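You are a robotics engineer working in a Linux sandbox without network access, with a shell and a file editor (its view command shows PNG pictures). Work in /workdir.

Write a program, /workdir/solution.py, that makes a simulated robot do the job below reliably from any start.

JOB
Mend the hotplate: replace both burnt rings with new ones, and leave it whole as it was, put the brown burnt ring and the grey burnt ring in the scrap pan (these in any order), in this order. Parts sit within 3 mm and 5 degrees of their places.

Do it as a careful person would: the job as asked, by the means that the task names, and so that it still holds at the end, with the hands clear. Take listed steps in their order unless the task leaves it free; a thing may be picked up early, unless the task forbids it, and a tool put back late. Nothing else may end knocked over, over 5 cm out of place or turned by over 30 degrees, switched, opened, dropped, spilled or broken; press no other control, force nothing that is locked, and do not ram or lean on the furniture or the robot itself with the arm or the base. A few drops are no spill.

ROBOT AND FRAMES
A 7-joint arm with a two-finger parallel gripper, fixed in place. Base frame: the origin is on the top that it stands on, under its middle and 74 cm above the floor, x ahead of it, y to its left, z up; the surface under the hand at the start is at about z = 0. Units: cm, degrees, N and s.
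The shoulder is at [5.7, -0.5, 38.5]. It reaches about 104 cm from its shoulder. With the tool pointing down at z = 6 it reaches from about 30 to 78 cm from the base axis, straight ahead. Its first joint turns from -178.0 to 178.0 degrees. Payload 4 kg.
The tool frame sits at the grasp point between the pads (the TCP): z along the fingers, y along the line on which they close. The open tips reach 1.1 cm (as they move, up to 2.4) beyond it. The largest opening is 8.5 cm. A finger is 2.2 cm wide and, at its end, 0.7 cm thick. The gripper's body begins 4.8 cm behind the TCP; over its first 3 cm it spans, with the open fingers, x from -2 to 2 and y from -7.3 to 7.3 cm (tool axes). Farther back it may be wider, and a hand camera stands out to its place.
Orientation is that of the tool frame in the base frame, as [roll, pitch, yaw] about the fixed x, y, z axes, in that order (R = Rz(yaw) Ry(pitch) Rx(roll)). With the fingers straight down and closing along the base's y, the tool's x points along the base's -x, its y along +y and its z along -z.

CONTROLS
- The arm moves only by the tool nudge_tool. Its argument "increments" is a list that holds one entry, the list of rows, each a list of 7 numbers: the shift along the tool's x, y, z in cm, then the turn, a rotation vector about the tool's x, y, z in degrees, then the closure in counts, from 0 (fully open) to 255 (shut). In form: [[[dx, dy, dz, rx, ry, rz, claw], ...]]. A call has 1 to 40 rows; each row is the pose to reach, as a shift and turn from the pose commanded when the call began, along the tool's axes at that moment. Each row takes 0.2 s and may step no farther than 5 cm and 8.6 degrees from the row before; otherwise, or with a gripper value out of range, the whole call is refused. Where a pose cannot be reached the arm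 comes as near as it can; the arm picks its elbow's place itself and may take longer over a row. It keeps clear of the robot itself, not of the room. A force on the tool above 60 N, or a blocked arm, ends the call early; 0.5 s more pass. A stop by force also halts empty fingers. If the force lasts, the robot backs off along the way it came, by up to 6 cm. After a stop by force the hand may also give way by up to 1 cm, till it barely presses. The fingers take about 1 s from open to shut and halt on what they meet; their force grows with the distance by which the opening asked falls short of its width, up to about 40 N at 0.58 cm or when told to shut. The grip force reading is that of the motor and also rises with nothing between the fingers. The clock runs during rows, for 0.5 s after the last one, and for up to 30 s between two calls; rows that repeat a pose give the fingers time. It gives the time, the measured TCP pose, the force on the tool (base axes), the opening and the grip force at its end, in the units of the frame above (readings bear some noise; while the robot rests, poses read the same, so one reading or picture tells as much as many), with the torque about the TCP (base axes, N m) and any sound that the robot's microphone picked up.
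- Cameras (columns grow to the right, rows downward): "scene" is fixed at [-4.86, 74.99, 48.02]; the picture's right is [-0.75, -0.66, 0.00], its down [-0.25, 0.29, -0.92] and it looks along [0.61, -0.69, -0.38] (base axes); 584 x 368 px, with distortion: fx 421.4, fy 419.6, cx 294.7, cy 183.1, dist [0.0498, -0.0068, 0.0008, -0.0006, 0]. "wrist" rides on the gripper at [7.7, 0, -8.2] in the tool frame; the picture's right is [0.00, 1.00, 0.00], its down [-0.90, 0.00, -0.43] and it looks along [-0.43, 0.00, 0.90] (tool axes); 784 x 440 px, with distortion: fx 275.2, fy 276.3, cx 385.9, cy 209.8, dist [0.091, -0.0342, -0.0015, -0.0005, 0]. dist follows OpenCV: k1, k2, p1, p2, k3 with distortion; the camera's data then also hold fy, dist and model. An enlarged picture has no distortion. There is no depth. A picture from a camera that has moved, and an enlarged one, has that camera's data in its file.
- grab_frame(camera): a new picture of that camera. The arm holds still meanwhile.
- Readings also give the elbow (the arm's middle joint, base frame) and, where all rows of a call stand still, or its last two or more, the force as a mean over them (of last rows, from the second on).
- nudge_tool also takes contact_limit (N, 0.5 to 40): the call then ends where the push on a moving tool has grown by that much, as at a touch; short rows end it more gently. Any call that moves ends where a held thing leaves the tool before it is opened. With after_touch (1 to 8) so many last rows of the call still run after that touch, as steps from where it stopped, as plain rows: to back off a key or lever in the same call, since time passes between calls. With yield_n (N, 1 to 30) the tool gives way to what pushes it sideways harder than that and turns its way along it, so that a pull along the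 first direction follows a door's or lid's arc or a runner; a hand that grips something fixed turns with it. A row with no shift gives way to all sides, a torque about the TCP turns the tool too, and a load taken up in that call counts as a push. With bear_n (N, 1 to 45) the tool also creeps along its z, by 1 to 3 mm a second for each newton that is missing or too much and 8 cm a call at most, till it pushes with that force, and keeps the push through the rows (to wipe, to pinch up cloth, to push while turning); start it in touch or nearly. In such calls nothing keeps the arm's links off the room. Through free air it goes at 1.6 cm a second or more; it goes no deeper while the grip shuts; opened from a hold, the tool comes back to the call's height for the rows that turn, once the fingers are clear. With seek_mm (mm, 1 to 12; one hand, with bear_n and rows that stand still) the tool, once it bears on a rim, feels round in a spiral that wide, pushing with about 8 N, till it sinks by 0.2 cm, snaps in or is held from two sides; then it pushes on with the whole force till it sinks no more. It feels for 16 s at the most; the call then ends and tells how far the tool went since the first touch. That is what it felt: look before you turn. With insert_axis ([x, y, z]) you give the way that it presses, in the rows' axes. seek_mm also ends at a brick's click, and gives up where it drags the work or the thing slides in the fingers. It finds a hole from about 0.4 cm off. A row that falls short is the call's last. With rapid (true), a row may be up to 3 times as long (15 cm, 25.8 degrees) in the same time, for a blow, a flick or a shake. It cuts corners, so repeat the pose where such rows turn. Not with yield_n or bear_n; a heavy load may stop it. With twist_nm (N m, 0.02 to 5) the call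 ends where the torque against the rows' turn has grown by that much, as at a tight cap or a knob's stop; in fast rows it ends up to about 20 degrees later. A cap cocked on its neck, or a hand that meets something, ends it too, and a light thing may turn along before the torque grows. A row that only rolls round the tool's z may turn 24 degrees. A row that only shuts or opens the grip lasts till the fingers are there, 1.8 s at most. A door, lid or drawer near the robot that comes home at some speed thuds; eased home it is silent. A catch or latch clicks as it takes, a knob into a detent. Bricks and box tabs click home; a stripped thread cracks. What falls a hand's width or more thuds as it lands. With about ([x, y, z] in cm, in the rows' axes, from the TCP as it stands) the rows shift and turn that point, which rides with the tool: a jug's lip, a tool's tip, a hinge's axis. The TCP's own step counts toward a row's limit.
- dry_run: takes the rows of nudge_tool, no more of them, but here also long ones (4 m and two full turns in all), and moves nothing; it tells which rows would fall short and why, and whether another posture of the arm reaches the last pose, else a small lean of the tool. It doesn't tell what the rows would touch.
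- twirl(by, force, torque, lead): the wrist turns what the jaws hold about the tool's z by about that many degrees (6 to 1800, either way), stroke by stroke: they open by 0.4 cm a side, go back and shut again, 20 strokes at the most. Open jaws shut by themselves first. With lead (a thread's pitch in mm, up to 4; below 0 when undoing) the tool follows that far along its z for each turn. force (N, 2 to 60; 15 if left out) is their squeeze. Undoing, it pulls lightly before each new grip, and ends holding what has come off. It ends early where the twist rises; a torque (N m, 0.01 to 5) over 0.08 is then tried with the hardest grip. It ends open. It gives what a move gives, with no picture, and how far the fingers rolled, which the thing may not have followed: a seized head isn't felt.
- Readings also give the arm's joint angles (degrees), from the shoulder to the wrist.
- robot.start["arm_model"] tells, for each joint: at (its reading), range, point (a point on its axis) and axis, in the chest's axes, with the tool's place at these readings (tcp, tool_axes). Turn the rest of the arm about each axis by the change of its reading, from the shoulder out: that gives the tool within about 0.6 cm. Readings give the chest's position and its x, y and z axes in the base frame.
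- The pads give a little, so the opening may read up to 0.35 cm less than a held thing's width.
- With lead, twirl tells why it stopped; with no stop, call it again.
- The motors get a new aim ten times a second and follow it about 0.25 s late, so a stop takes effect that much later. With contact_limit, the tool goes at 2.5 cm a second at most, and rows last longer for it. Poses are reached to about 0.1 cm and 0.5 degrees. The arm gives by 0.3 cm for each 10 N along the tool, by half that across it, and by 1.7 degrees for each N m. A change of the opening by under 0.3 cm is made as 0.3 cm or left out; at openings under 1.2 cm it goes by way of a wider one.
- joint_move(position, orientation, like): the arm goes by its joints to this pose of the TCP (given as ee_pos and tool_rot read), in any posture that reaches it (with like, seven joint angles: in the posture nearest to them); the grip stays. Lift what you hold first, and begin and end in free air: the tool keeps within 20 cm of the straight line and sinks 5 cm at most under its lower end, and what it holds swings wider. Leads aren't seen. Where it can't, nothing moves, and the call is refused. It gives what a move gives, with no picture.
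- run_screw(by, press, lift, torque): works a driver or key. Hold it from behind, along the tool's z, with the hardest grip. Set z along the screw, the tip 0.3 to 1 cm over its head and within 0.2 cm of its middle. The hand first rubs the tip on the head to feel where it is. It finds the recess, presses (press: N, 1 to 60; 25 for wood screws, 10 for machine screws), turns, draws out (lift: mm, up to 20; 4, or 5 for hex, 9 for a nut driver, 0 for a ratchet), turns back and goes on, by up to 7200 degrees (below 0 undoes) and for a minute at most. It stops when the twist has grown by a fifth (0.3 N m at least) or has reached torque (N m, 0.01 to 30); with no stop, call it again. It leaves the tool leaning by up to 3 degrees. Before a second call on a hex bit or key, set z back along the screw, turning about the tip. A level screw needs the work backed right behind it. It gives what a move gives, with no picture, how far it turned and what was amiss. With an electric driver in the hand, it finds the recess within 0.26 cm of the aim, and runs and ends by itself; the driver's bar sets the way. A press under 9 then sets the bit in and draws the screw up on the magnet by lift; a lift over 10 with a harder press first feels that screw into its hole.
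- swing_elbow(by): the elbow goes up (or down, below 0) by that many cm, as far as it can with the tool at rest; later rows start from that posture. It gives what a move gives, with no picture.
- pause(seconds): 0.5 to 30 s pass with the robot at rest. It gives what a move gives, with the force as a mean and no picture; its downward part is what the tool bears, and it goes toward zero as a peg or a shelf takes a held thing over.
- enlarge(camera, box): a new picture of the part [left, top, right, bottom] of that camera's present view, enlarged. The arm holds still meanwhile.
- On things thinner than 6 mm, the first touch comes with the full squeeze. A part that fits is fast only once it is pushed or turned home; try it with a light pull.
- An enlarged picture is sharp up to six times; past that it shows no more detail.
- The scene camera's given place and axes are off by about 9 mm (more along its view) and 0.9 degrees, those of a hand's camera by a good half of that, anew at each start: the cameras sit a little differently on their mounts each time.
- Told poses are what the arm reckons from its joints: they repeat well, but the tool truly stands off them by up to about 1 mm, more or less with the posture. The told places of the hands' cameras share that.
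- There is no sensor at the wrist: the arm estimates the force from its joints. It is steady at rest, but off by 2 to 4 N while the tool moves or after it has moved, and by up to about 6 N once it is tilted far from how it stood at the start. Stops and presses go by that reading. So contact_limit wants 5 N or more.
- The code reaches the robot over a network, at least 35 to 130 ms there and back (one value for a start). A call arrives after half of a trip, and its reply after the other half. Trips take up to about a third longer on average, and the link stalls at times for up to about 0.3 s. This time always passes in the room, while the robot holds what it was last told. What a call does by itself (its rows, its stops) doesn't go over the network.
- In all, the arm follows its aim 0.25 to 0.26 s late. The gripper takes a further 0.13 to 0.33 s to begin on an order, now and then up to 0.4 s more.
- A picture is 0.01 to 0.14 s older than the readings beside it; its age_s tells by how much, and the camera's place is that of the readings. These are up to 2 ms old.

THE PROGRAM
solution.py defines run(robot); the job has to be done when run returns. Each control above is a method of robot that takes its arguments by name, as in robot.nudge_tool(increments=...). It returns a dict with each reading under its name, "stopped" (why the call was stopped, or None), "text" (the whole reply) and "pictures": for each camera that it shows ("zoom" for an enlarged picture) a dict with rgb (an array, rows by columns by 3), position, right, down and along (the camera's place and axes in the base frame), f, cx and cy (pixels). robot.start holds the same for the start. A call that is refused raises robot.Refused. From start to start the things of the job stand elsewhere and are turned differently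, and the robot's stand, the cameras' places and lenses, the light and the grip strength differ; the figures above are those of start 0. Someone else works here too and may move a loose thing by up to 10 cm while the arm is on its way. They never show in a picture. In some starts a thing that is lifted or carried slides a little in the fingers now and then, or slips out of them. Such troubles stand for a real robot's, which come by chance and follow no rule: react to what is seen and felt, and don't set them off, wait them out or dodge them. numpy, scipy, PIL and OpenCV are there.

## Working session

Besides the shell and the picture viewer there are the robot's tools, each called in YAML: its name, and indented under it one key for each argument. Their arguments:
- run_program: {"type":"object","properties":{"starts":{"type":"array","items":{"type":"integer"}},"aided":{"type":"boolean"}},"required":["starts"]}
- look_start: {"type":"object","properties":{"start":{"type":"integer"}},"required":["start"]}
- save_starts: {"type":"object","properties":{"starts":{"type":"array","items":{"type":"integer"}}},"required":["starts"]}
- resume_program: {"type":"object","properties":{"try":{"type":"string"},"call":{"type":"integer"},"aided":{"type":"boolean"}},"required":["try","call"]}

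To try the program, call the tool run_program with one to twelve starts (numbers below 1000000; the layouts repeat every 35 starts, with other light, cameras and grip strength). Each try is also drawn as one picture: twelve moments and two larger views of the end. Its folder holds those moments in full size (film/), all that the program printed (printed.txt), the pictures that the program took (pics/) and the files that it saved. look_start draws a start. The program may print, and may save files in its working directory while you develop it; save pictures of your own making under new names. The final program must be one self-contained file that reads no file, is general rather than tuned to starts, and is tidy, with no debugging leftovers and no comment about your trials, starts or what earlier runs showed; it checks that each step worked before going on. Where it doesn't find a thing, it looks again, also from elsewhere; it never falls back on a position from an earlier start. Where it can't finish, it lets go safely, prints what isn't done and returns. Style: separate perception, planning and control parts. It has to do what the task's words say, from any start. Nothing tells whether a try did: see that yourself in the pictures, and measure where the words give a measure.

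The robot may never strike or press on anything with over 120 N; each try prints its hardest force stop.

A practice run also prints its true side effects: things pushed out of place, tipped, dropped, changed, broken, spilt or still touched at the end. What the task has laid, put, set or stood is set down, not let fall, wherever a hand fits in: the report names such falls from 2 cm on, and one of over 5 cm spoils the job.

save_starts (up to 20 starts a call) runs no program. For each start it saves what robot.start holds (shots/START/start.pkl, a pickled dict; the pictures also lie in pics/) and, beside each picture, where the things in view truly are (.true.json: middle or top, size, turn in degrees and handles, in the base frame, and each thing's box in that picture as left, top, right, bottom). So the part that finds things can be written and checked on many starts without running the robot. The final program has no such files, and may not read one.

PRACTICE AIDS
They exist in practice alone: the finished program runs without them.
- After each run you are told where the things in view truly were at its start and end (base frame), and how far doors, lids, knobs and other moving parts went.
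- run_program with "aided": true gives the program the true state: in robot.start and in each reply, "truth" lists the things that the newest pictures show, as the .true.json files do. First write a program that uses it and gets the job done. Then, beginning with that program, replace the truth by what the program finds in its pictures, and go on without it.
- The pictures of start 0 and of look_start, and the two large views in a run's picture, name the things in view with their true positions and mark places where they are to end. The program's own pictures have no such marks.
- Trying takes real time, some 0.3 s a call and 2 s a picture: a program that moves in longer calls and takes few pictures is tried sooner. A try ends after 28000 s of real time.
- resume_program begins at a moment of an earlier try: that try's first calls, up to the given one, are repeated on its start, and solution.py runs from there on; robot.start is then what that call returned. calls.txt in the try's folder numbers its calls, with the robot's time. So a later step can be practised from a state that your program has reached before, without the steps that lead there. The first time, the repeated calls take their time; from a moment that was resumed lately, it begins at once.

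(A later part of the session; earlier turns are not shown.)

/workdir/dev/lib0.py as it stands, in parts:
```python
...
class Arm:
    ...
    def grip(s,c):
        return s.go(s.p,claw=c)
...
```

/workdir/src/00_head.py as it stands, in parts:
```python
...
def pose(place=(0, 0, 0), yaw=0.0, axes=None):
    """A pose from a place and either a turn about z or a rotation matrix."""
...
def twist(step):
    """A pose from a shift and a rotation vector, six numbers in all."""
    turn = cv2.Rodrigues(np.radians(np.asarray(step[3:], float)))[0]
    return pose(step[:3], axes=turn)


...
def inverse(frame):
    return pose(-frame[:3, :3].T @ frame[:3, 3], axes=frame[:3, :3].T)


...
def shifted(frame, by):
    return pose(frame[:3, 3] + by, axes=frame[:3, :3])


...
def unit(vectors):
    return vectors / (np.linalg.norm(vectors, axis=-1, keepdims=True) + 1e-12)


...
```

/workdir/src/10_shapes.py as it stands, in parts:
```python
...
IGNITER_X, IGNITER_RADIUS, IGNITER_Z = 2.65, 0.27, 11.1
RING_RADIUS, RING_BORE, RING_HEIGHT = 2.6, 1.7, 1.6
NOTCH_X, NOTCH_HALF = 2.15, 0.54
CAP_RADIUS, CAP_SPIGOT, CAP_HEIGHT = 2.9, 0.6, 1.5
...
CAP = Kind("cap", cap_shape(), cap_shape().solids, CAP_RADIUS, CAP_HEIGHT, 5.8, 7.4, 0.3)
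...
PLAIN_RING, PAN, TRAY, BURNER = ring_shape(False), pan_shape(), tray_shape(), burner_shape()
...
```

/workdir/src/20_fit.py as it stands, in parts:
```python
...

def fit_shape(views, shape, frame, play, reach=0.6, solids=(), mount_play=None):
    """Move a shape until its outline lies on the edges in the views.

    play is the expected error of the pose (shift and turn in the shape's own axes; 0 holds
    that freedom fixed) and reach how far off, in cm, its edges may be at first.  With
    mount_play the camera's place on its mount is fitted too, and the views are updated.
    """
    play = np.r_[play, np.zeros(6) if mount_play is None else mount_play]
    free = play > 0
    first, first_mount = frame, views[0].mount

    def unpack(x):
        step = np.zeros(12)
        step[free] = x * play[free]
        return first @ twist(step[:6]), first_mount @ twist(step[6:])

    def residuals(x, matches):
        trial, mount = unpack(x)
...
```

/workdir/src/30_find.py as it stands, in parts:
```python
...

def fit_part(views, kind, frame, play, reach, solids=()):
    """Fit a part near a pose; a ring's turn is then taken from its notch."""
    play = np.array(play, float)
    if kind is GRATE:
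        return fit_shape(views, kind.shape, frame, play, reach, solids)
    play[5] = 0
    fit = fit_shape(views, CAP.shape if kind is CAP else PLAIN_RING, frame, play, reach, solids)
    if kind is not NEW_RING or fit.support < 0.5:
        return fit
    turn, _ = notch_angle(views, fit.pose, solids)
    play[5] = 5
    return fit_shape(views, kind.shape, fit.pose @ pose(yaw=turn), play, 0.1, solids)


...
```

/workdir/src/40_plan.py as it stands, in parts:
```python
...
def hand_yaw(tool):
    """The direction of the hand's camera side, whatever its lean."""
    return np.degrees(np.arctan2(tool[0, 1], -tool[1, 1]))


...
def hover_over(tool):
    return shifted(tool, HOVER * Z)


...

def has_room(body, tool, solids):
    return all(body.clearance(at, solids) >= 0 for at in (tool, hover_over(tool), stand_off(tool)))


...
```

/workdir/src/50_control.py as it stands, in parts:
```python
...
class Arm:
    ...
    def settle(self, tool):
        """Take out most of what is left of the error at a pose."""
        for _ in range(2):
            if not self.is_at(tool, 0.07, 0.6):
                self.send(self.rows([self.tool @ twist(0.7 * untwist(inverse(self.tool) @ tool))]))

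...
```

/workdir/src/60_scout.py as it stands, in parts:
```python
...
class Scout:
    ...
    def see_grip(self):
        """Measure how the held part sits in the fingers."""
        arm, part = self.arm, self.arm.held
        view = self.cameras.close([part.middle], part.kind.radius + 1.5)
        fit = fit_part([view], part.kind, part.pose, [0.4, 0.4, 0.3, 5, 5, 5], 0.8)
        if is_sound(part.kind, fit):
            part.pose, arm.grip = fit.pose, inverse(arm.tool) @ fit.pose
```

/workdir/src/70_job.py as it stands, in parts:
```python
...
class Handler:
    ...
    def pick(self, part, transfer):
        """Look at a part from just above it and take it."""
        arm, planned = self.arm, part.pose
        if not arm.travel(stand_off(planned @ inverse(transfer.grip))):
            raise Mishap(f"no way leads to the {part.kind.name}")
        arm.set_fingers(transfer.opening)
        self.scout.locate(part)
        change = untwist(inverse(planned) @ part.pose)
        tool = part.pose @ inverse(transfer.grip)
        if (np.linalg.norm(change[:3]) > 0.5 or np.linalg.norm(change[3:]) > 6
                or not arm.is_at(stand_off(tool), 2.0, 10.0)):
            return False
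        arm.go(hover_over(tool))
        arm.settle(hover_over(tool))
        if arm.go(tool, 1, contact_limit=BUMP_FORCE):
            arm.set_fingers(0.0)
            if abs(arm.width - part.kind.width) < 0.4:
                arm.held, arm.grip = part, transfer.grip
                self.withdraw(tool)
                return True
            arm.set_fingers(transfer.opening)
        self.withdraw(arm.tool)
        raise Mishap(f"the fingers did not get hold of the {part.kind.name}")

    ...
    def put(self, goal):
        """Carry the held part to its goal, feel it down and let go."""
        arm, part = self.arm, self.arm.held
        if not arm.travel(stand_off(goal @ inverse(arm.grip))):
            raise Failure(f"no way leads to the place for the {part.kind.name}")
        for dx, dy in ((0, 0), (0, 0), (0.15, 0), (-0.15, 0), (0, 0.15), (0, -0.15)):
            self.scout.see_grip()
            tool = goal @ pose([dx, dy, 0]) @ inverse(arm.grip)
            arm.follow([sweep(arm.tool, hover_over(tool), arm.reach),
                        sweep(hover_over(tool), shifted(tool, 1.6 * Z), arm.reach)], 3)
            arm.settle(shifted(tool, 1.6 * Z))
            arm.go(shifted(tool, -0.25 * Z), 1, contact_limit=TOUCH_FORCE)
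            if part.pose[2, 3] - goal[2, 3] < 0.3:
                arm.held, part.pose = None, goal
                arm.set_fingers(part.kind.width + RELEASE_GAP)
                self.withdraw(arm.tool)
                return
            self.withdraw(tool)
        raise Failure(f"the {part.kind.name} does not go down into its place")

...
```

View /workdir/pics/m1.png

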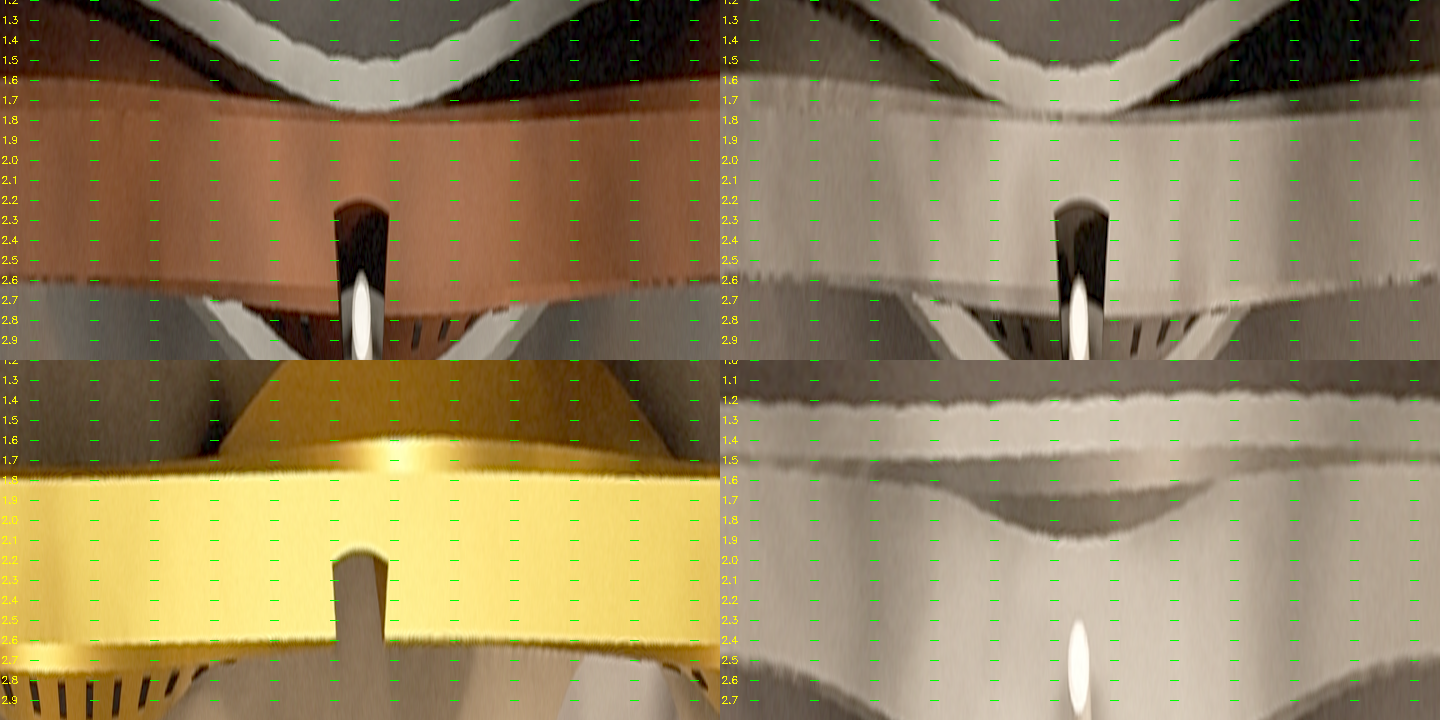

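```bash
cd /workdir && python3 - <<'E'
p='src/10_shapes.py'; s=open(p).read()
s=s.replace("RING_RADIUS, RING_BORE, RING_HEIGHT = 2.6, 1.7, 1.6","RING_RADIUS, RING_BORE, RING_HEIGHT = 2.69, 1.68, 1.6")
s=s.replace("NOTCH_X, NOTCH_HALF = 2.15, 0.54","NOTCH_X, NOTCH_HALF = 2.16, 0.54")
open(p,'w').write(s)
p='src/20_fit.py'; s=open(p).read()
s=s.replace("def fit_shape(views, shape, frame, play, reach=0.6, solids=(), mount_play=None):","def fit_shape(views, shape, frame, play, reach=0.6, solids=(), mount_play=None, skew=0.0):")
s=s.replace("return first @ twist(step[:6]), first_mount","return first @ twist(step[:6]) @ pose(yaw=-skew), first_mount")
s=s.replace("first, first_mount = frame, views[0].mount","first, first_mount = frame @ pose(yaw=skew), views[0].mount")
open(p,'w').write(s)
p='src/30_find.py'; s=open(p).read()
s=s.replace("def fit_part(views, kind, frame, play, reach, solids=()):","def fit_part(views, kind, frame, play, reach, solids=(), skew=0.0):")
s=s.replace("return fit_shape(views, kind.shape, frame, play, reach, solids)","return fit_shape(views, kind.shape, frame, play, reach, solids, skew=skew)")
s=s.replace("fit = fit_shape(views, CAP.shape if kind is CAP else PLAIN_RING, frame, play, reach, solids)","fit = fit_shape(views, CAP.shape if kind is CAP else PLAIN_RING, frame, play, reach, solids,\n                    skew=skew)")
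s=s.replace("fit.pose @ pose(yaw=turn), play, 0.1, solids)","fit.pose @ pose(yaw=turn), play, 0.1, solids,\n                     skew=skew - turn)")
open(p,'w').write(s)
p='src/60_scout.py'; s=open(p).read()
s=s.replace("fit = fit_part([view], part.kind, part.pose, [0.4, 0.4, 0.3, 5, 5, 5], 0.8)","""skew = hand_yaw(inverse(arm.grip))
        fit = fit_part([view], part.kind, part.pose, [0.4, 0.1, 0.3, 0, 5, 5], 0.8, skew=skew)""")
open(p,'w').write(s)
p='src/70_job.py'; s=open(p).read()
s=s.replace("arm.held, arm.grip = part, transfer.grip","arm.held, arm.grip = part, squared(inverse(arm.tool) @ part.pose)")
s=s.replace("        arm.settle(hover_over(tool))\n","").replace("            arm.settle(shifted(tool, 1.6 * Z))\n","")
open(p,'w').write(s)
p='src/40_plan.py'; s=open(p).read()
s=s.replace('''def has_room''','''def squared(grip):
    """A part's pose in the tool's frame once the pads have centred and squared it."""
    axis = unit(grip[:3, 2] * [1, 0, 1])
    turn = twist(np.r_[0, 0, 0, np.degrees(np.cross(grip[:3, 2], axis))])
    return pose(grip[:3, 3] * [1, 0, 1], axes=(turn @ grip)[:3, :3])


def has_room''')
open(p,'w').write(s)
E
./build.sh
```

```text
1632 solution.py
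```

run_program:
  starts: [11,2]
  aided: true

```text
start 11: the program ran to its end; ended at 209 s after 142 calls; force stops 0; side effects: none; picture: runs/010_start11/film.png
truly, at the start (base frame, cm): new flame ring middle [32.1, 31.2, 0.8], turned 20.0 degrees; burner cap middle [50.0, 12.0, 11.7], turned 180.0 degrees; pan grate middle [50.0, 12.0, 11.3], turned 180.0 degrees; new flame ring middle [10.7, 26.1, 0.8], turned -101.0 degrees; burner cap middle [30.0, 12.0, 11.7], turned 180.0 degrees; pan grate middle [30.0, 12.0, 11.3], turned 180.0 degrees; burnt ring middle [50.0, 12.0, 10.7], turned 180.0 degrees; burnt ring middle [30.0, 12.0, 10.7], turned 180.0 degrees; scrap top [76.2, 21.6, 0.4], turned -169.0 degrees; salvaged hotplate middle [40.0, 11.0, 5.6], turned 180.0 degrees; salvaged hotplate left knob middle [50.0, 24.1, 4.5], turned to 0.0 degrees (shut 0.0, open 90.0); leaflet middle [42.2, -17.7, 13.3], turned 177.0 degrees; salvaged hotplate right knob middle [30.0, 24.1, 4.5], turned to 0.0 degrees (shut 0.0, open 90.0)
truly, at the end (base frame, cm): new flame ring middle [50.0, 11.9, 10.7], turned 180.0 degrees; burner cap middle [53.9, 16.9, 9.3], turned -166.0 degrees; pan grate middle [30.1, 11.9, 12.2], turned -135.0 degrees; new flame ring middle [10.7, 26.1, 0.8], turned -101.0 degrees; burner cap middle [30.0, 12.0, 11.7], turned 180.0 degrees; pan grate middle [30.0, 12.0, 11.3], turned 180.0 degrees; burnt ring middle [70.2, 6.5, 0.8], turned 165.0 degrees; burnt ring middle [30.0, 12.0, 10.7], turned 180.0 degrees; scrap top [76.2, 21.6, 0.4], turned -169.0 degrees; salvaged hotplate left knob middle [50.0, 24.1, 4.5], turned to 0.0 degrees (shut 0.0, open 90.0); salvaged hotplate middle [40.0, 11.0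, 5.6], turned 180.0 degrees; salvaged hotplate right knob middle [30.0, 24.1, 4.5], turned to 0.0 degrees (shut 0.0, open 90.0); scrap pan middle [76.2, 21.6, 1.5], turned -169.0 degrees
truly, parts that move: salvaged hotplate left knob turns from 0 (shut) to 90 (open) degrees: 0 at the start, 0 to 0 on the way, 0 at the end; salvaged hotplate right knob turns from 0 (shut) to 90 (open) degrees: 0 at the start, 0 to 0 on the way, 0 at the end
Not done: the cap was not found again

start 2: the program ran to its end; ended at 42 s after 22 calls; force stops 0; side effects: none; picture: runs/010_start2/film.png
truly, at the start (base frame, cm): new flame ring middle [31.6, 23.2, 0.8], turned 121.0 degrees; burner cap middle [47.4, -16.3, 11.7], turned 135.0 degrees; pan grate middle [47.4, -16.3, 11.3], turned 135.0 degrees; new flame ring middle [22.3, 19.3, 0.8], turned 3.0 degrees; burner cap middle [33.2, -2.1, 11.7], turned 135.0 degrees; pan grate middle [33.2, -2.1, 11.3], turned 135.0 degrees; burnt ring middle [47.4, -16.3, 10.7], turned 135.0 degrees; burnt ring middle [33.2, -2.1, 10.7], turned 135.0 degrees; scrap top [74.6, -25.9, 0.4], turned 147.0 degrees; salvaged hotplate right knob middle [41.8, 6.4, 4.5], turned to 0.0 degrees (shut 0.0, open 90.0); salvaged hotplate middle [39.6, -9.9, 5.6], turned 135.0 degrees; salvaged hotplate left knob middle [55.9, -7.7, 4.5], turned to 0.0 degrees (shut 0.0, open 90.0)
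truly, at the end (base frame, cm): new flame ring middle [31.6, 23.2, 0.8], turned 121.0 degrees; burner cap middle [47.4, -16.3, 11.7], turned 135.0 degrees; pan grate middle [47.4, -16.3, 11.3], turned 135.0 degrees; new flame ring middle [22.3, 19.3, 0.8], turned 3.0 degrees; burner cap middle [33.2, -2.1, 11.7], turned 135.0 degrees; pan grate middle [33.2, -2.1, 11.3], turned 135.0 degrees; burnt ring middle [47.4, -16.3, 10.7], turned 135.0 degrees; burnt ring middle [33.2, -2.1, 10.7], turned 135.0 degrees; scrap top [74.6, -25.9, 0.4], turned 147.0 degrees
truly, parts that move: salvaged hotplate right knob turns from 0 (shut) to 90 (open) degrees: 0 at the start, 0 to 0 on the way, 0 at the end; salvaged hotplate left knob turns from 0 (shut) to 90 (open) degrees: 0 at the start, 0 to 0 on the way, 0 at the end
Not done: the hotplate was not found
```

```bash
cd /workdir; ls -la runs/010_start11 | head -12; sed -n '/MOVE burnt/,$p' runs/010_start11/log.txt | cut -c1-150 | head -75; cut -c1-150 runs/010_start2/log.txt
```

```text
total 1644
drwxr-xr-x  4 agent agent    4096 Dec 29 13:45 .
drwxr-xr-x 13 agent agent    4096 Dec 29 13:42 ..
-rw-r--r--  1 agent agent    2922 Jan  1  1970 calls.txt
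drwxr-xr-x  2 agent agent    4096 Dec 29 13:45 film
-rw-r--r--  1 agent agent 1560715 Jan  1  1970 film.png
-rw-r--r--  1 agent agent   14715 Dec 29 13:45 log.txt
drwxr-xr-x  2 agent agent    4096 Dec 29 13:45 pics
-rw-r--r--  1 agent agent      38 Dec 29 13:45 printed.txt
-rw-r--r--  1 agent agent   76853 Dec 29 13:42 solution.py
MOVE burnt ring from (50.06 12.11 9.90 y90.0 t0.0)
 PLAN yaw 90 lean 0 roll 55->49 open 7.0 goal (70.06 6.61 0.00 y75.0 t0.0) [0.1s]
  #70 n5 t102 50.09 12.06 20.74 | -179.6 0.2 90.4 F 0 1 2 w6.69 q -18 47 -56 99 45 59 36  
  #71 n1 t103 50.09 12.08 20.72 | -179.6 0.2 90.4 F 0 1 2 w7.08 q -18 47 -56 99 45 59 36  
     fit (50.03 12.15 9.99 y90.0 t0.1) s0.98 v1.00 [0.1s]
     fit (50.03 12.11 9.90 y90.0 t0.0) s0.97 v1.00 [0.0s]
 SEE#72 burnt ring True (50.03 12.11 9.90 y90.0 t0.0) err(0.03 0.11 0.00 y0.0) true[50.0, 12.0, 10.7] t0 [0.1s]
  #73 n5 t105 50.04 12.08 14.74 | 179.8 0.0 89.8 F -1 -0 1 w7.08 q -15 52 -50 102 50 51 31  
  #74 n5 t107 49.95 12.15 12.21 | -180.0 0.1 90.4 F 0 1 3 w7.08 q -14 54 -48 103 54 49 29  
  #75 n1 t108 50.01 12.12 12.24 | 180.0 0.1 90.1 F 1 2 4 w5.19 q -14 54 -48 103 54 49 29  
  #76 n10 t111 50.06 12.10 20.78 | 180.0 0.1 90.2 F 1 0 1 w5.19 q -18 46 -55 100 44 58 36  
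  #78 n11 t114 69.99 6.63 10.75 | 180.0 0.1 74.8 F -0 1 1 w5.19 q -11 71 -46 57 47 68 45  
     fit (69.98 6.65 8.45 y74.7 t0.0) s0.84 v0.85 [0.0s]
 GRIP#79 burnt ring change [ 0.03 -0.02 -0.04  0.   -0.03  0.  ] err(0.08 0.15 0.05 y-0.3) true[69.9, 6.5, 9.2] t0 [0.1s]
  #80 n8 t116 70.09 6.64 3.95 | -179.9 0.1 75.3 F -1 0 2 w5.19 q -10 76 -43 57 48 63 45  
  #81 n4 t118 70.20 6.61 2.35 | 180.0 0.1 75.3 F -1 2 6 w5.19 q -10 78 -42 56 49 62 45  
  #82 n1 t119 70.21 6.61 2.34 | -179.9 0.1 75.3 F -0 1 3 w6.09 q -10 78 -42 56 49 62 45  
  #83 n10 t122 70.09 6.57 10.61 | 180.0 0.1 75.3 F 0 -1 -1 w6.09 q -10 70 -44 57 45 68 47  
     fit (70.22 6.64 0.05 y75.0 t0.3) s0.97 v1.00 [0.1s]
     fit (70.21 6.62 0.00 y75.0 t0.0) s0.97 v1.00 [0.1s]
 SEE#84 burnt ring True (70.21 6.62 0.00 y75.0 t0.0) err(0.01 0.12 0.00 y0.0) true[70.2, 6.5, 0.8] t0 [0.2s]
MOVE new ring from (31.85 31.39 0.00 y-67.7 t0.0)
 PLAN yaw 127 lean 0 roll 57->-110 open 7.0 goal (50.06 12.11 9.90 y90.0 t0.0) [0.4s]
  #87 n29 t129 31.96 31.55 10.81 | 179.8 0.0 127.1 F -0 1 2 w6.09 q 18 54 -50 113 61 45 22  
  #88 n1 t130 31.96 31.55 10.82 | 179.8 0.0 127.1 F -0 1 2 w7.08 q 18 54 -50 113 61 45 22  
     fit (32.17 31.24 -0.29 y-68.6 t4.4) s0.97 v1.00 [0.2s]
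     fit (32.00 31.36 0.00 y-68.8 t0.0) s0.99 v1.00 [0.1s]
 SEE#89 new ring True (32.00 31.36 0.00 y-68.8 t0.0) err(-0.10 0.16 0.00 y1.2) true[32.1, 31.2, 0.8] t0 [0.3s]
  #90 n5 t132 31.94 31.34 4.83 | -179.8 -0.1 126.2 F -1 0 2 w7.08 q 22 60 -43 113 70 39 14  
  #91 n5 t134 32.04 31.36 2.41 | -179.8 -0.1 126.2 F -0 -1 2 w7.08 q 23 63 -40 113 74 37 12  
  #92 n1 t136 32.02 31.34 2.40 | -179.8 -0.1 126.2 F 0 -1 1 w5.4 q 23 63 -40 113 74 36 12  
  #93 n9 t138 31.98 31.43 10.87 | 179.6 0.1 126.2 F -2 1 -1 w5.4 q 18 54 -50 113 62 45 20  
  #95 n25 t144 45.65 19.44 17.75 | 180.0 0.2 -13.1 F -1 -1 -0 w5.4 q 9 38 -25 105 22 42 -59  
  #96 n12 t147 50.07 12.13 20.84 | -179.8 -0.3 -75.2 F -3 1 -2 w5.4 q 10 34 -9 101 7 46 -97  
     fit (50.09 12.17 18.47 y88.8 t0.2) s0.96 v0.91 [0.1s]
 GRIP#97 new ring change [-0.06 -0.02 -0.03 -0.   -0.26  0.95] err(0.08 0.07 0.07 y-0.2) true[50.0, 12.1, 19.2] t0 [0.1s]
  #98 n8 t150 49.97 12.05 13.78 | -180.0 -0.3 -74.1 F -1 1 0 w5.4 q 10 41 -8 104 10 36 -98  
  #99 n4 t151 50.07 12.09 12.30 | -179.8 -0.3 -74.1 F -2 -0 6 w5.4 q 10 43 -8 104 10 34 -98  
  #100 n1 t153 50.07 12.08 12.29 | -179.8 -0.3 -74.1 F 0 0 1 w6.03 q 10 43 -8 104 10 33 -98  
  #101 n10 t155 50.08 12.16 20.62 | -179.8 -0.3 -74.1 F -2 1 -0 w6.03 q 10 34 -9 101 7 46 -96  
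     fit (50.10 12.24 9.74 y88.5 t4.6) s1.00 v1.00 [0.1s]
 SEE#102 new ring True (50.10 12.24 9.74 y88.5 t4.6) err(0.05 0.10 -0.16 y-1.5) true[50.0, 12.1, 10.7] t0 [0.2s]
 PLAN yaw 58 lean -0 roll 23->23 open 7.0 goal (50.06 12.11 9.90 y90.0 t0.0) [0.1s]
  #105 n26 t162 50.09 12.20 20.53 | -179.8 0.3 58.6 F -1 1 1 w6.03 q -12 42 -44 99 36 54 12  
  #106 n1 t163 50.09 12.20 20.53 | -179.8 0.3 58.6 F -1 1 1 w7.05 q -12 42 -44 99 36 54 12  
     fit (50.12 12.21 9.90 y88.3 t4.4) s0.99 v1.00 [0.1s]
     fit (50.02 12.16 9.74 y89.4 t0.0) s0.97 v1.00 [0.1s]
 SEE#107 new ring True (50.02 12.16 9.74 y89.4 t0.0) err(0.02 0.06 -0.16 y-0.6) true[50.0, 12.1, 10.7] t0 [0.3s]
  #108 n5 t165 50.06 12.22 14.56 | -178.6 4.2 59.4 F -1 1 2 w7.05 q -8 50 -40 98 40 52 9  
  #109 n5 t166 50.10 12.27 12.12 | -178.0 4.2 59.9 F -2 1 4 w7.05 q -7 52 -39 98 42 50 9  
  #110 n1 t168 50.18 12.23 12.14 | -178.1 4.2 59.9 F -1 1 1 w5.25 q -7 52 -39 98 42 50 9  
  #111 n9 t171 50.48 12.51 20.58 | -178.3 4.6 59.5 F -2 1 -1 w5.25 q -9 45 -44 94 35 61 13  
  #113 n3 t172 50.32 12.65 20.77 | 180.0 4.0 60.3 F -2 -0 -2 w5.25 q -9 44 -44 96 36 59 12  
     fit (50.29 12.67 18.64 y91.1 t0.5) s0.98 v0.83 [0.1s]
 GRIP#114 new ring change [ 0.1  -0.04 -0.28 -0.09  0.25 -1.15] err(0.08 0.26 0.14 y0.1) true[50.2, 12.4, 19.3] t2 [0.1s]
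  #115 n8 t174 50.12 12.09 13.61 | 179.6 4.6 59.3 F -1 0 0 w5.25 q -6 50 -38 99 42 50 7  
  #116 n4 t176 50.13 12.12 12.22 | -179.7 4.5 59.4 F -2 -1 6 w5.25 q -6 51 -37 99 42 49 7  
  #117 n1 t178 50.12 12.11 12.22 | -179.6 4.5 59.4 F -0 0 -0 w5.97 q -6 51 -37 99 42 49 7  
  #118 n10 t180 50.28 12.48 20.27 | -179.8 4.4 59.0 F -1 0 -1 w5.97 q -8 44 -42 96 35 59 12  
     fit (50.03 12.00 9.82 y88.5 t3.5) s0.98 v1.00 [0.2s]
     fit (50.03 12.07 9.90 y90.0 t0.0) s1.00 v1.00 [0.2s]
 SEE#119 new ring True (50.03 12.07 9.90 y90.0 t0.0) err(0.03 0.17 0.00 y0.0) true[50.0, 11.9, 10.7] t0 [0.4s]
MOVE cap from (53.91 17.06 8.50 y105.0 t0.0)
 PLAN yaw 60 lean 0 roll 20->10 open 6.6 goal (50.06 12.11 10.90 y90.0 t0.0) [0.1s]
  #122 n5 t183 53.93 17.09 19.21 | -179.8 -0.2 60.2 F -2 0 2 w5.97 q -4 48 -42 90 36 57 12  
  #123 n1 t184 53.93 17.08 19.21 | -179.8 -0.2 60.2 F -2 0 2 w6.57 q -5 48 -42 90 36 57 12  
     fit (53.80 17.09 8.68 y105.1 t7.1) s0.68 v1.00 [0.0s]
 SEE#124 cap False (53.91 17.06 8.50 y105.0 t0.0) err(0.01 0.16 -0.05 y1.0) true[53.9, 16.9, 9.3] t0 [0.1s]
  #126 n6 t186 52.50 14.47 24.03 | 179.8 -14.7 60.3 F 1 1 -1 w6.57 q -23 40 -52 103 32 42 19  
     fit (69.75 7.32 0.00 y0.0 t0.0) s0.38 v0.67 [0.0s]
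     fit (65.05 21.82 0.00 y0.0 t0.0) s0.00 v1.00 [0.0s]
     fit (64.48 19.63 0.00 y0.0 t0.0) s0.00 v0.86 [0.0s]
     fit (69.88 22.94 0.00 y0.0 t0.0) s0.31 v0.75 [0.0s]
     fit (66.29 10.91 8.50 y0.0 t0.0) s0.28 v1.00 [0.0s]
     fit (53.47 17.46 8.50 y0.0 t0.0) s0.15 v1.00 [0.0s]
  #1 n8 t2 41.57 16.05 46.03 | 180.0 0.0 180.0 F -0 -1 -1 w8.52 q -11 16 -47 84 11 86 144  
  #2 j0 t10 40.02 0.01 45.99 | -180.0 -19.9 -0.1 F -0 1 -1 w8.52 q -8 -10 -6 109 -2 61 2  
  #5 n9 t13 38.09 -9.29 39.37 | -179.9 -15.1 -30.3 F 1 0 0 w8.52 q -17 -5 -4 116 5 55 -20  
  #8 n14 t17 38.08 -10.78 39.45 | 179.9 -15.2 30.0 F 0 1 -1 w8.52 q -18 -1 12 112 -15 62 67  
HOTPLATE False guess (39.33 -10.00 0.00 y45.0 t0.0) -> False mount [0. 0. 0. 0. 0. 0.] [0.4s]
  #10 j0 t22 28.22 28.29 45.98 | 179.7 -19.9 45.1 F -0 -1 -1 w8.52 q 38 -7 -14 106 1 61 -8  
  #12 j0 t28 28.24 -28.31 46.03 | -179.9 -20.1 -44.8 F -0 0 -2 w8.52 q -62 -7 -6 107 -5 61 13  
  #15 n11 t33 38.73 -9.70 39.32 | 179.9 -15.0 -15.1 F -2 1 1 w8.52 q -16 -4 1 115 -0 54 2  
  #18 n14 t36 39.01 -11.04 39.38 | 180.0 -15.2 45.2 F -2 2 -3 w8.52 q -20 3 12 108 -17 67 84  
HOTPLATE False guess (40.02 -10.02 0.00 y45.0 t0.0) -> False mount [0. 0. 0. 0. 0. 0.] [0.5s]
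  #20 joint_move REFUSED it found no way there; nothing moved
  #21 j0 t42 -0.04 -39.97 46.02 | -180.0 -20.0 -90.2 F 1 -1 -2 w8.52 q -104 -1 -2 101 -5 60 13  
PRINT Not done: the hotplate was not found
END cpu 3
```

```bash
cd /workdir && ls && wc -l src/*.py dev/tail.py && cat build.sh && cat src/00_head.py src/10_shapes.py
```

```text
__pycache__
build.sh
dev
pics
runs
shots
solution.py
src
start0
tab.py
  149 src/00_head.py
  228 src/10_shapes.py
  186 src/20_fit.py
  215 src/30_find.py
  346 src/40_plan.py
  169 src/50_control.py
  128 src/60_scout.py
  132 src/70_job.py
   79 dev/tail.py
 1632 total
#!/bin/bash
cd /workdir
if [ "$1" = final ]; then cat src/*.py > solution.py; else cat src/*.py dev/tail.py > solution.py; fi
python3 -m py_compile solution.py && wc -l solution.py; python3 -m pyflakes solution.py 2>/dev/null | head
"""Mend a two-burner hotplate, then put its burnt rings in the scrap pan.

Each burner is a stack of ring, cap and grate.  Burner by burner, the grate is
rested crosswise on its neighbour, the cap in a corner of the tray and the burnt
ring on the bench; a new ring goes on with its notch round the igniter, and cap
and grate go back.  When the hotplate is whole, the burnt rings go into the pan.

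Parts: geometry, shapes, perception, planning, control, the job.
Units: cm, degrees, N.  Poses are 4 x 4 matrices in the robot's base frame.
"""
import functools
import itertools
from collections import namedtuple

import cv2
import numpy as np
from scipy.optimize import least_squares
from scipy.spatial.transform import Rotation

# ----------------------------------------------------------------------------
# Geometry
# ----------------------------------------------------------------------------

X, Y, Z = np.eye(3)


def pose(place=(0, 0, 0), yaw=0.0, axes=None):
    """A pose from a place and either a turn about z or a rotation matrix."""
    result = np.eye(4)
    c, s = np.cos(np.radians(yaw)), np.sin(np.radians(yaw))
    result[:3, :3] = [[c, -s, 0], [s, c, 0], [0, 0, 1]] if axes is None else axes
    result[:3, 3] = place
    return result


def twist(step):
    """A pose from a shift and a rotation vector, six numbers in all."""
    turn = cv2.Rodrigues(np.radians(np.asarray(step[3:], float)))[0]
    return pose(step[:3], axes=turn)


def untwist(frame):
    return np.r_[frame[:3, 3], Rotation.from_matrix(frame[:3, :3]).as_rotvec(degrees=True)]


def inverse(frame):
    return pose(-frame[:3, :3].T @ frame[:3, 3], axes=frame[:3, :3].T)


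def mapped(frame, points):
    return np.asarray(points, float) @ frame[:3, :3].T + frame[:3, 3]


def shifted(frame, by):
    return pose(frame[:3, 3] + by, axes=frame[:3, :3])


def at_height(frame, z):
    return pose([frame[0, 3], frame[1, 3], z], axes=frame[:3, :3])


def yaw_of(frame):
    return np.degrees(np.arctan2(frame[1, 0], frame[0, 0]))


def tilt_of(frame):
    return np.degrees(np.arccos(np.clip(frame[2, 2], -1, 1)))


def wrap(angle, period=360.0):
    return (angle + period / 2) % period - period / 2


def apart(a, b):
    """The level distance between two poses."""
    return float(np.linalg.norm(a[:2, 3] - b[:2, 3]))


def unit(vectors):
    return vectors / (np.linalg.norm(vectors, axis=-1, keepdims=True) + 1e-12)


def heading(angles):
    a = np.radians(angles)
    return np.stack([np.cos(a), np.sin(a), np.zeros_like(a)], axis=-1)


def hand_pose(place, yaw, lean=0.0):
    """The tool pointing down, its camera side towards yaw, its fingers leaning that way."""
    return pose(place, yaw) @ twist([0, 0, 0, 0, -lean, 0]) @ np.diag([1.0, -1, -1, 1])


class Solid:
    """A box, or an upright cylinder (a tube, given a bore), in its own frame."""

    def __init__(self, frame, half, is_round=False, bore=0.0):
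        self.frame, self.half = frame, np.asarray(half, float)
        self.is_round, self.bore = is_round, bore

    @classmethod
    def box(cls, low, high):
        low, high = np.minimum(low, high), np.maximum(low, high)
        return cls(pose((low + high) / 2), (high - low) / 2)

    @classmethod
    def cylinder(cls, radius, low, high, at=(0, 0), bore=0.0):
        return cls(pose([*at, (low + high) / 2]), [radius, radius, (high - low) / 2], True, bore)

    def moved(self, frame):
        return Solid(frame @ self.frame, self.half, self.is_round, self.bore)

    def local(self, points):
        return (points - self.frame[:3, 3]) @ self.frame[:3, :3]

    def distance(self, points):
        """Signed distance of the points from the surface."""
        p = self.local(points)
        if self.is_round:
            radius = np.hypot(p[..., 0], p[..., 1])
            side = radius - self.half[0]
            if self.bore:
                side = np.maximum(side, self.bore - radius)
            over = np.stack([side, np.abs(p[..., 2]) - self.half[2]], axis=-1)
        else:
            over = np.abs(p) - self.half
        return np.linalg.norm(np.maximum(over, 0), axis=-1) + np.minimum(over.max(axis=-1), 0)

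    def hides(self, points, eye):
        """Whether the solid lies between each point and the eye."""
        p = self.local(points)
        ray = self.local(eye) - p
        ray[np.abs(ray) < 1e-9] = 1e-9
        a, b = (-self.half - p) / ray, (self.half - p) / ray
        enter = np.maximum(np.minimum(a, b).max(axis=1), 0)
        leave = np.minimum(np.maximum(a, b).min(axis=1), 1)
        hit = leave > enter
        if self.is_round:
            def radius(t):
                return np.linalg.norm(p[:, :2] + t[:, None] * ray[:, :2], axis=1)
            nearest = -(p[:, :2] * ray[:, :2]).sum(1) / (ray[:, :2] ** 2).sum(1)
            hit &= radius(np.minimum(np.maximum(nearest, enter), leave)) < self.half[0]
            hit &= np.maximum(radius(enter), radius(leave)) > self.bore
        return hit


def placed(solids, frame):
    return [solid.moved(frame) for solid in solids]


# ----------------------------------------------------------------------------
# Shapes of the parts, the hotplate and the hand
# ----------------------------------------------------------------------------
# The hotplate's frame lies on the bench midway between the burners, with x to
# its front and y along it.  A part's frame lies in the middle of its underside;
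# a ring's x points to its notch.

BURNER_OFFSETS = (-10.0, 10.0)
BODY_LOW, BODY_HIGH = (-13.0, -20.0, 0.0), (11.0, 20.0, 8.5)
TRAY_Z, LIP_Z, TRAY_HALF = 8.5, 9.12, 8.2
SEAT_RADIUS, SEAT_Z, BOSS_RADIUS, BOSS_Z = 3.1, 9.9, 1.6, 10.6
IGNITER_X, IGNITER_RADIUS, IGNITER_Z = 2.65, 0.27, 11.1
RING_RADIUS, RING_BORE, RING_HEIGHT = 2.69, 1.68, 1.6
NOTCH_X, NOTCH_HALF = 2.16, 0.54
CAP_RADIUS, CAP_SPIGOT, CAP_HEIGHT = 2.9, 0.6, 1.5
CAP_SEAT_Z = SEAT_Z + RING_HEIGHT - CAP_SPIGOT
GRATE_HALF, GRATE_HEIGHT, FRAME_TOP, BAR_WIDTH, BAR_HEIGHT = 8.0, 5.5, 5.1, 0.72, 0.8
SPOKE_START, SPOKE_WIDTH, SPOKE_HEIGHT, LEG_WIDTH = 1.25, 0.7, 1.2, 0.8
STACKED_Z = TRAY_Z + 0.9
PAN_HALF, PAN_HEIGHT, PAN_FLOOR, PAN_WALL = (8.0, 5.5), 3.0, 0.4, 0.3
CHAMFER = 0.1
TALLEST = 36.0
CAMERA_PLACE, CAMERA_AIM = (7.7, 0.0, -8.2), (-0.35, 0.0, 0.94)

DARK, ANY, BRIGHT = 1, 0, -1


class Shape:
    """An outline to look for and the solids that make up the body.

    The outline is a list of sweeps.  A sweep is a row of places along an edge, each with the
    edge's direction, the side that is outside, and the corners of the cross-section there,
    of which the one that stands out farthest is the edge that a camera sees.
    """

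    def __init__(self):
        self.sweeps, self.solids = [], []

    def line(self, start, end, outside, shade, corners=((0, 0, 0),), spacing=0.5):
        start, end = np.asarray(start, float), np.asarray(end, float)
        count = max(int(np.linalg.norm(end - start) / spacing + 0.37), 2)
        places = start + np.outer((np.arange(count) + 0.5) / count, end - start)
        self.sweeps.append((places[:, None] + np.asarray(corners, float),
                            np.tile(unit(end - start), (count, 1)),
                            np.tile(np.asarray(outside, float), (count, 1)), shade))

    def circle(self, corners, sign, shade, gap=0.0, step=5.0):
        angles = np.arange(-180 + step / 2, 180, step)
        radial = heading(angles[np.abs(angles) >= gap])
        corners = np.asarray(corners, float)
        self.sweeps.append((radial[:, None] * corners[:, :1] + Z * corners[:, 1:],
                            np.cross(Z, radial), sign * radial, shade))

    def bar(self, start, end, across, width, height):
        start, end = np.asarray(start, float), np.asarray(end, float)
        along = unit(end - start)
        up = np.cross(along, across)
        corners = [s * (width / 2 - c) * across + t * (height / 2 - CHAMFER + c) * up
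                   for s in (-1, 1) for t in (-1, 1) for c in (0, CHAMFER)]
        for sign in (-1, 1):
            self.line(start + 0.3 * along, end - 0.3 * along, sign * across, DARK, corners)
        frame = pose((start + end) / 2, axes=np.array([along, across, up]).T)
        self.solids.append(Solid(frame, [np.linalg.norm(end - start) / 2, width / 2, height / 2]))

    def add(self, other, frame):
        turn = frame[:3, :3].T
        self.sweeps += [(mapped(frame, corners), along @ turn, outside @ turn, shade)
                        for corners, along, outside, shade in other.sweeps]
        self.solids += placed(other.solids, frame)
        return self

    def outline(self, eye):
        """Points, directions, outward directions and shades of the edges seen from the eye."""
        rows = []
        for corners, along, outside, shade in self.sweeps:
            outward = unit(np.cross(along, corners.mean(axis=1) - eye))
            outward *= np.where((outward * outside).sum(axis=1) < 0, -1, 1)[:, None]
            pick = (corners * outward[:, None]).sum(axis=2).argmax(axis=1)
            rows.append((corners[np.arange(len(pick)), pick], along, outward,
                         np.full(len(pick), shade)))
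        return [np.concatenate(column) for column in zip(*rows)]


def grate_shape():
    quarter = Shape()
    middle, z = GRATE_HALF - BAR_WIDTH / 2, FRAME_TOP - BAR_HEIGHT / 2
    quarter.bar([middle, -GRATE_HALF, z], [middle, GRATE_HALF, z], X, BAR_WIDTH, BAR_HEIGHT)
    z = GRATE_HEIGHT - SPOKE_HEIGHT / 2
    quarter.bar([SPOKE_START, 0, z], [middle, 0, z], Y, SPOKE_WIDTH, SPOKE_HEIGHT)
    quarter.solids.append(Solid(pose([middle, middle, (FRAME_TOP - BAR_HEIGHT) / 2]),
                                [LEG_WIDTH / 2, LEG_WIDTH / 2, (FRAME_TOP - BAR_HEIGHT) / 2]))
    shape = Shape()
    for yaw in range(0, 360, 90):
        shape.add(quarter, pose(yaw=yaw))
    return shape


def cap_shape():
    shape = Shape()
    shape.circle([(CAP_RADIUS - CHAMFER, CAP_HEIGHT), (CAP_RADIUS, CAP_HEIGHT - CHAMFER),
                  (CAP_RADIUS, CAP_SPIGOT + CHAMFER), (CAP_RADIUS - CHAMFER, CAP_SPIGOT)], 1, DARK)
    shape.solids.append(Solid.cylinder(CAP_RADIUS, CAP_SPIGOT, CAP_HEIGHT))
    return shape


def ring_shape(notched=True):
    """The edges of a ring's top face."""
    shape = Shape()
    top, low = RING_HEIGHT, RING_HEIGHT - CHAMFER
    shape.circle([(RING_RADIUS - CHAMFER, top), (RING_RADIUS, low)], 1, ANY, 15 * notched)
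    shape.circle([(RING_BORE + CHAMFER, top), (RING_BORE, low)], -1, ANY, step=7.5)
    if notched:
        shape.line([NOTCH_X, -0.4, top], [NOTCH_X, 0.4, top], X, ANY, spacing=0.1)
        for y in (-NOTCH_HALF, NOTCH_HALF):
            shape.line([NOTCH_X + 0.08, y, top], [RING_RADIUS - 0.15, y, top],
                       -np.sign(y) * Y, ANY, spacing=0.04)
    return shape


def tray_shape():
    """The inner edge of a tray's lip, about its burner's axis."""
    side = Shape()
    side.line([TRAY_HALF, 0.5 - TRAY_HALF, LIP_Z], [TRAY_HALF, TRAY_HALF - 0.5, LIP_Z], X, DARK)
    shape = Shape()
    for yaw in range(0, 360, 90):
        shape.add(side, pose(yaw=yaw))
    return shape


def burner_shape():
    """A bare burner: the rim of its seat and the dark mouth of its boss."""
    shape = Shape()
    shape.circle([(SEAT_RADIUS - 0.15, SEAT_Z), (SEAT_RADIUS - 0.1, SEAT_Z - 0.05)], 1, BRIGHT)
    shape.circle([(1.22, BOSS_Z)], 1, DARK, step=10)
    return shape


def hotplate_shape(grates=True):
    shape = Shape()
    for y in BURNER_OFFSETS:
        shape.add(tray_shape(), pose([0, y, 0]))
        if grates:
            shape.add(grate_shape(), pose([0, y, TRAY_Z]))
            shape.solids.append(Solid.cylinder(CAP_RADIUS, TRAY_Z, CAP_SEAT_Z + CAP_HEIGHT, (0, y)))
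    return shape


def pan_shape():
    """The pan's rim and walls."""
    shape = Shape()
    for along, across, length, width in ((X, Y, *PAN_HALF), (Y, X, *PAN_HALF[::-1])):
        for out in (across, -across):
            shape.line(width * out - (length - 1.2) * along, width * out + (length - 1.2) * along,
                       out, ANY, corners=(0.2 * Z, PAN_HEIGHT * Z))
            shape.solids.append(Solid.box(width * out - length * along, (width - PAN_WALL) * out
                                          + length * along + PAN_HEIGHT * Z))
    return shape


def hotplate_solids():
    """Body, knobs, lips and burners, and a guard for the leaflet and the board behind them."""
    solids = [Solid.box(BODY_LOW, BODY_HIGH),
              Solid(twist([-22.5, 0, 12.5, 0, -25, 0]), [2.0, 45.0, 15.0]),
              Solid.box([-60, -70, 0], [-44, 70, TALLEST])]
    for y in BURNER_OFFSETS:
        lip = [Solid.box([TRAY_HALF, -TRAY_HALF - 0.5, TRAY_Z], [TRAY_HALF + 0.5, TRAY_HALF, LIP_Z])]
        for yaw in range(0, 360, 90):
            solids += placed(lip, pose([0, y, 0], yaw))
        solids += [Solid.box([BODY_HIGH[0], y - 1.8, 2.7], [BODY_HIGH[0] + 1.1, y + 1.8, 6.3]),
                   Solid.box([BODY_HIGH[0], y - 0.7, 2.7], [BODY_HIGH[0] + 2.8, y + 0.7, 6.3]),
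                   Solid.cylinder(SEAT_RADIUS, TRAY_Z, SEAT_Z, (0, y)),
                   Solid.cylinder(BOSS_RADIUS, SEAT_Z, BOSS_Z, (0, y)),
                   Solid.cylinder(IGNITER_RADIUS, SEAT_Z, IGNITER_Z, (IGNITER_X, y))]
    return solids


def stand_solids():
    """The robot's foot, plate, post and column."""
    return [Solid.cylinder(10.5, 0, 6.5), Solid.box([-10, -16, 6], [12.3, 20, 10.3]),
            Solid.cylinder(3.2, 10, 130, (-5.5, 14.5)), Solid.cylinder(5.5, 10, 45, (6, 0))]


def tip_depth(opening):
    """How far the finger tips reach beyond the grasp point; they swing on 5.7 cm links."""
    return np.sqrt(5.715 ** 2 - (opening / 2 - 0.6) ** 2) - 3.3


def finger_solids(opening):
    """Pads, finger backs and the links that carry them, in the tool's frame."""
    def link(start, end, half_width):
        start, end = np.array([0, *start]), np.array([0, *end])
        along = unit(end - start)
        return Solid(pose((start + end) / 2, axes=np.array([X, np.cross(along, X), along]).T),
                     [half_width, 0.6, np.linalg.norm(end - start) / 2 + 0.5])

    tip, pad = tip_depth(opening), opening / 2
    knuckle = (5.6 + 0.6 * min(opening / 5, 1), -6.4 - 0.27 * opening)
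    finger = [Solid.box([-1.1, pad, tip - 1.0], [1.1, pad + 0.9, tip]),
              Solid.box([-1.1, pad, tip - 3.8], [1.1, pad + 1.5, tip - 1.0]),
              Solid.box([-1.4, pad, tip - 5.6], [1.4, pad + 2.6, tip - 3.8]),
              link((1.3, -7.75), (pad + 0.75, tip - 4.45), 2.0),
              link(knuckle, (pad + 2.55, tip - 5.1), 1.4), link((3.0, -8.35), knuckle, 1.4)]
    return finger + placed(finger, pose(yaw=180))


def hand_solids(opening):
    """Fingers, palm, wrist and camera in the tool's frame."""
    return finger_solids(opening) + [
        Solid.box([-2.0, -3.8, -9.0], [2.0, 3.8, -6.2]),
        Solid.cylinder(4.0, -24.0, -7.0), Solid.cylinder(5.5, -36.0, -24.0),
        Solid.box([-5.5, -2.0, -11.5], [-3.0, 2.0, -6.0]),
        Solid.box([3.0, -1.7, -11.5], [10.4, 1.7, -6.4]),
        Solid.box([3.0, -4.7, -15.5], [7.8, 4.7, -11.5])]


# A kind of part: its shape and bulk, the opening of the fingers on it and on the way to it,
# and the height of the finger tips over its underside.
Kind = namedtuple("Kind", "name shape solids radius height width opening tip")

RING_SOLIDS = [Solid.cylinder(RING_RADIUS, 0, RING_HEIGHT, bore=RING_BORE)]
NEW_RING = Kind("new ring", ring_shape(), RING_SOLIDS, RING_RADIUS, RING_HEIGHT, 5.2, 7.0, 0.3)
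BURNT_RING = NEW_RING._replace(name="burnt ring")
CAP = Kind("cap", cap_shape(), cap_shape().solids, CAP_RADIUS, CAP_HEIGHT, 5.8, 7.4, 0.3)
GRATE = Kind("grate", grate_shape(), grate_shape().solids, 11.3, GRATE_HEIGHT, 3.17, 5.5, 4.35)
PLAIN_RING, PAN, TRAY, BURNER = ring_shape(False), pan_shape(), tray_shape(), burner_shape()
HOTPLATE = hotplate_shape()
```

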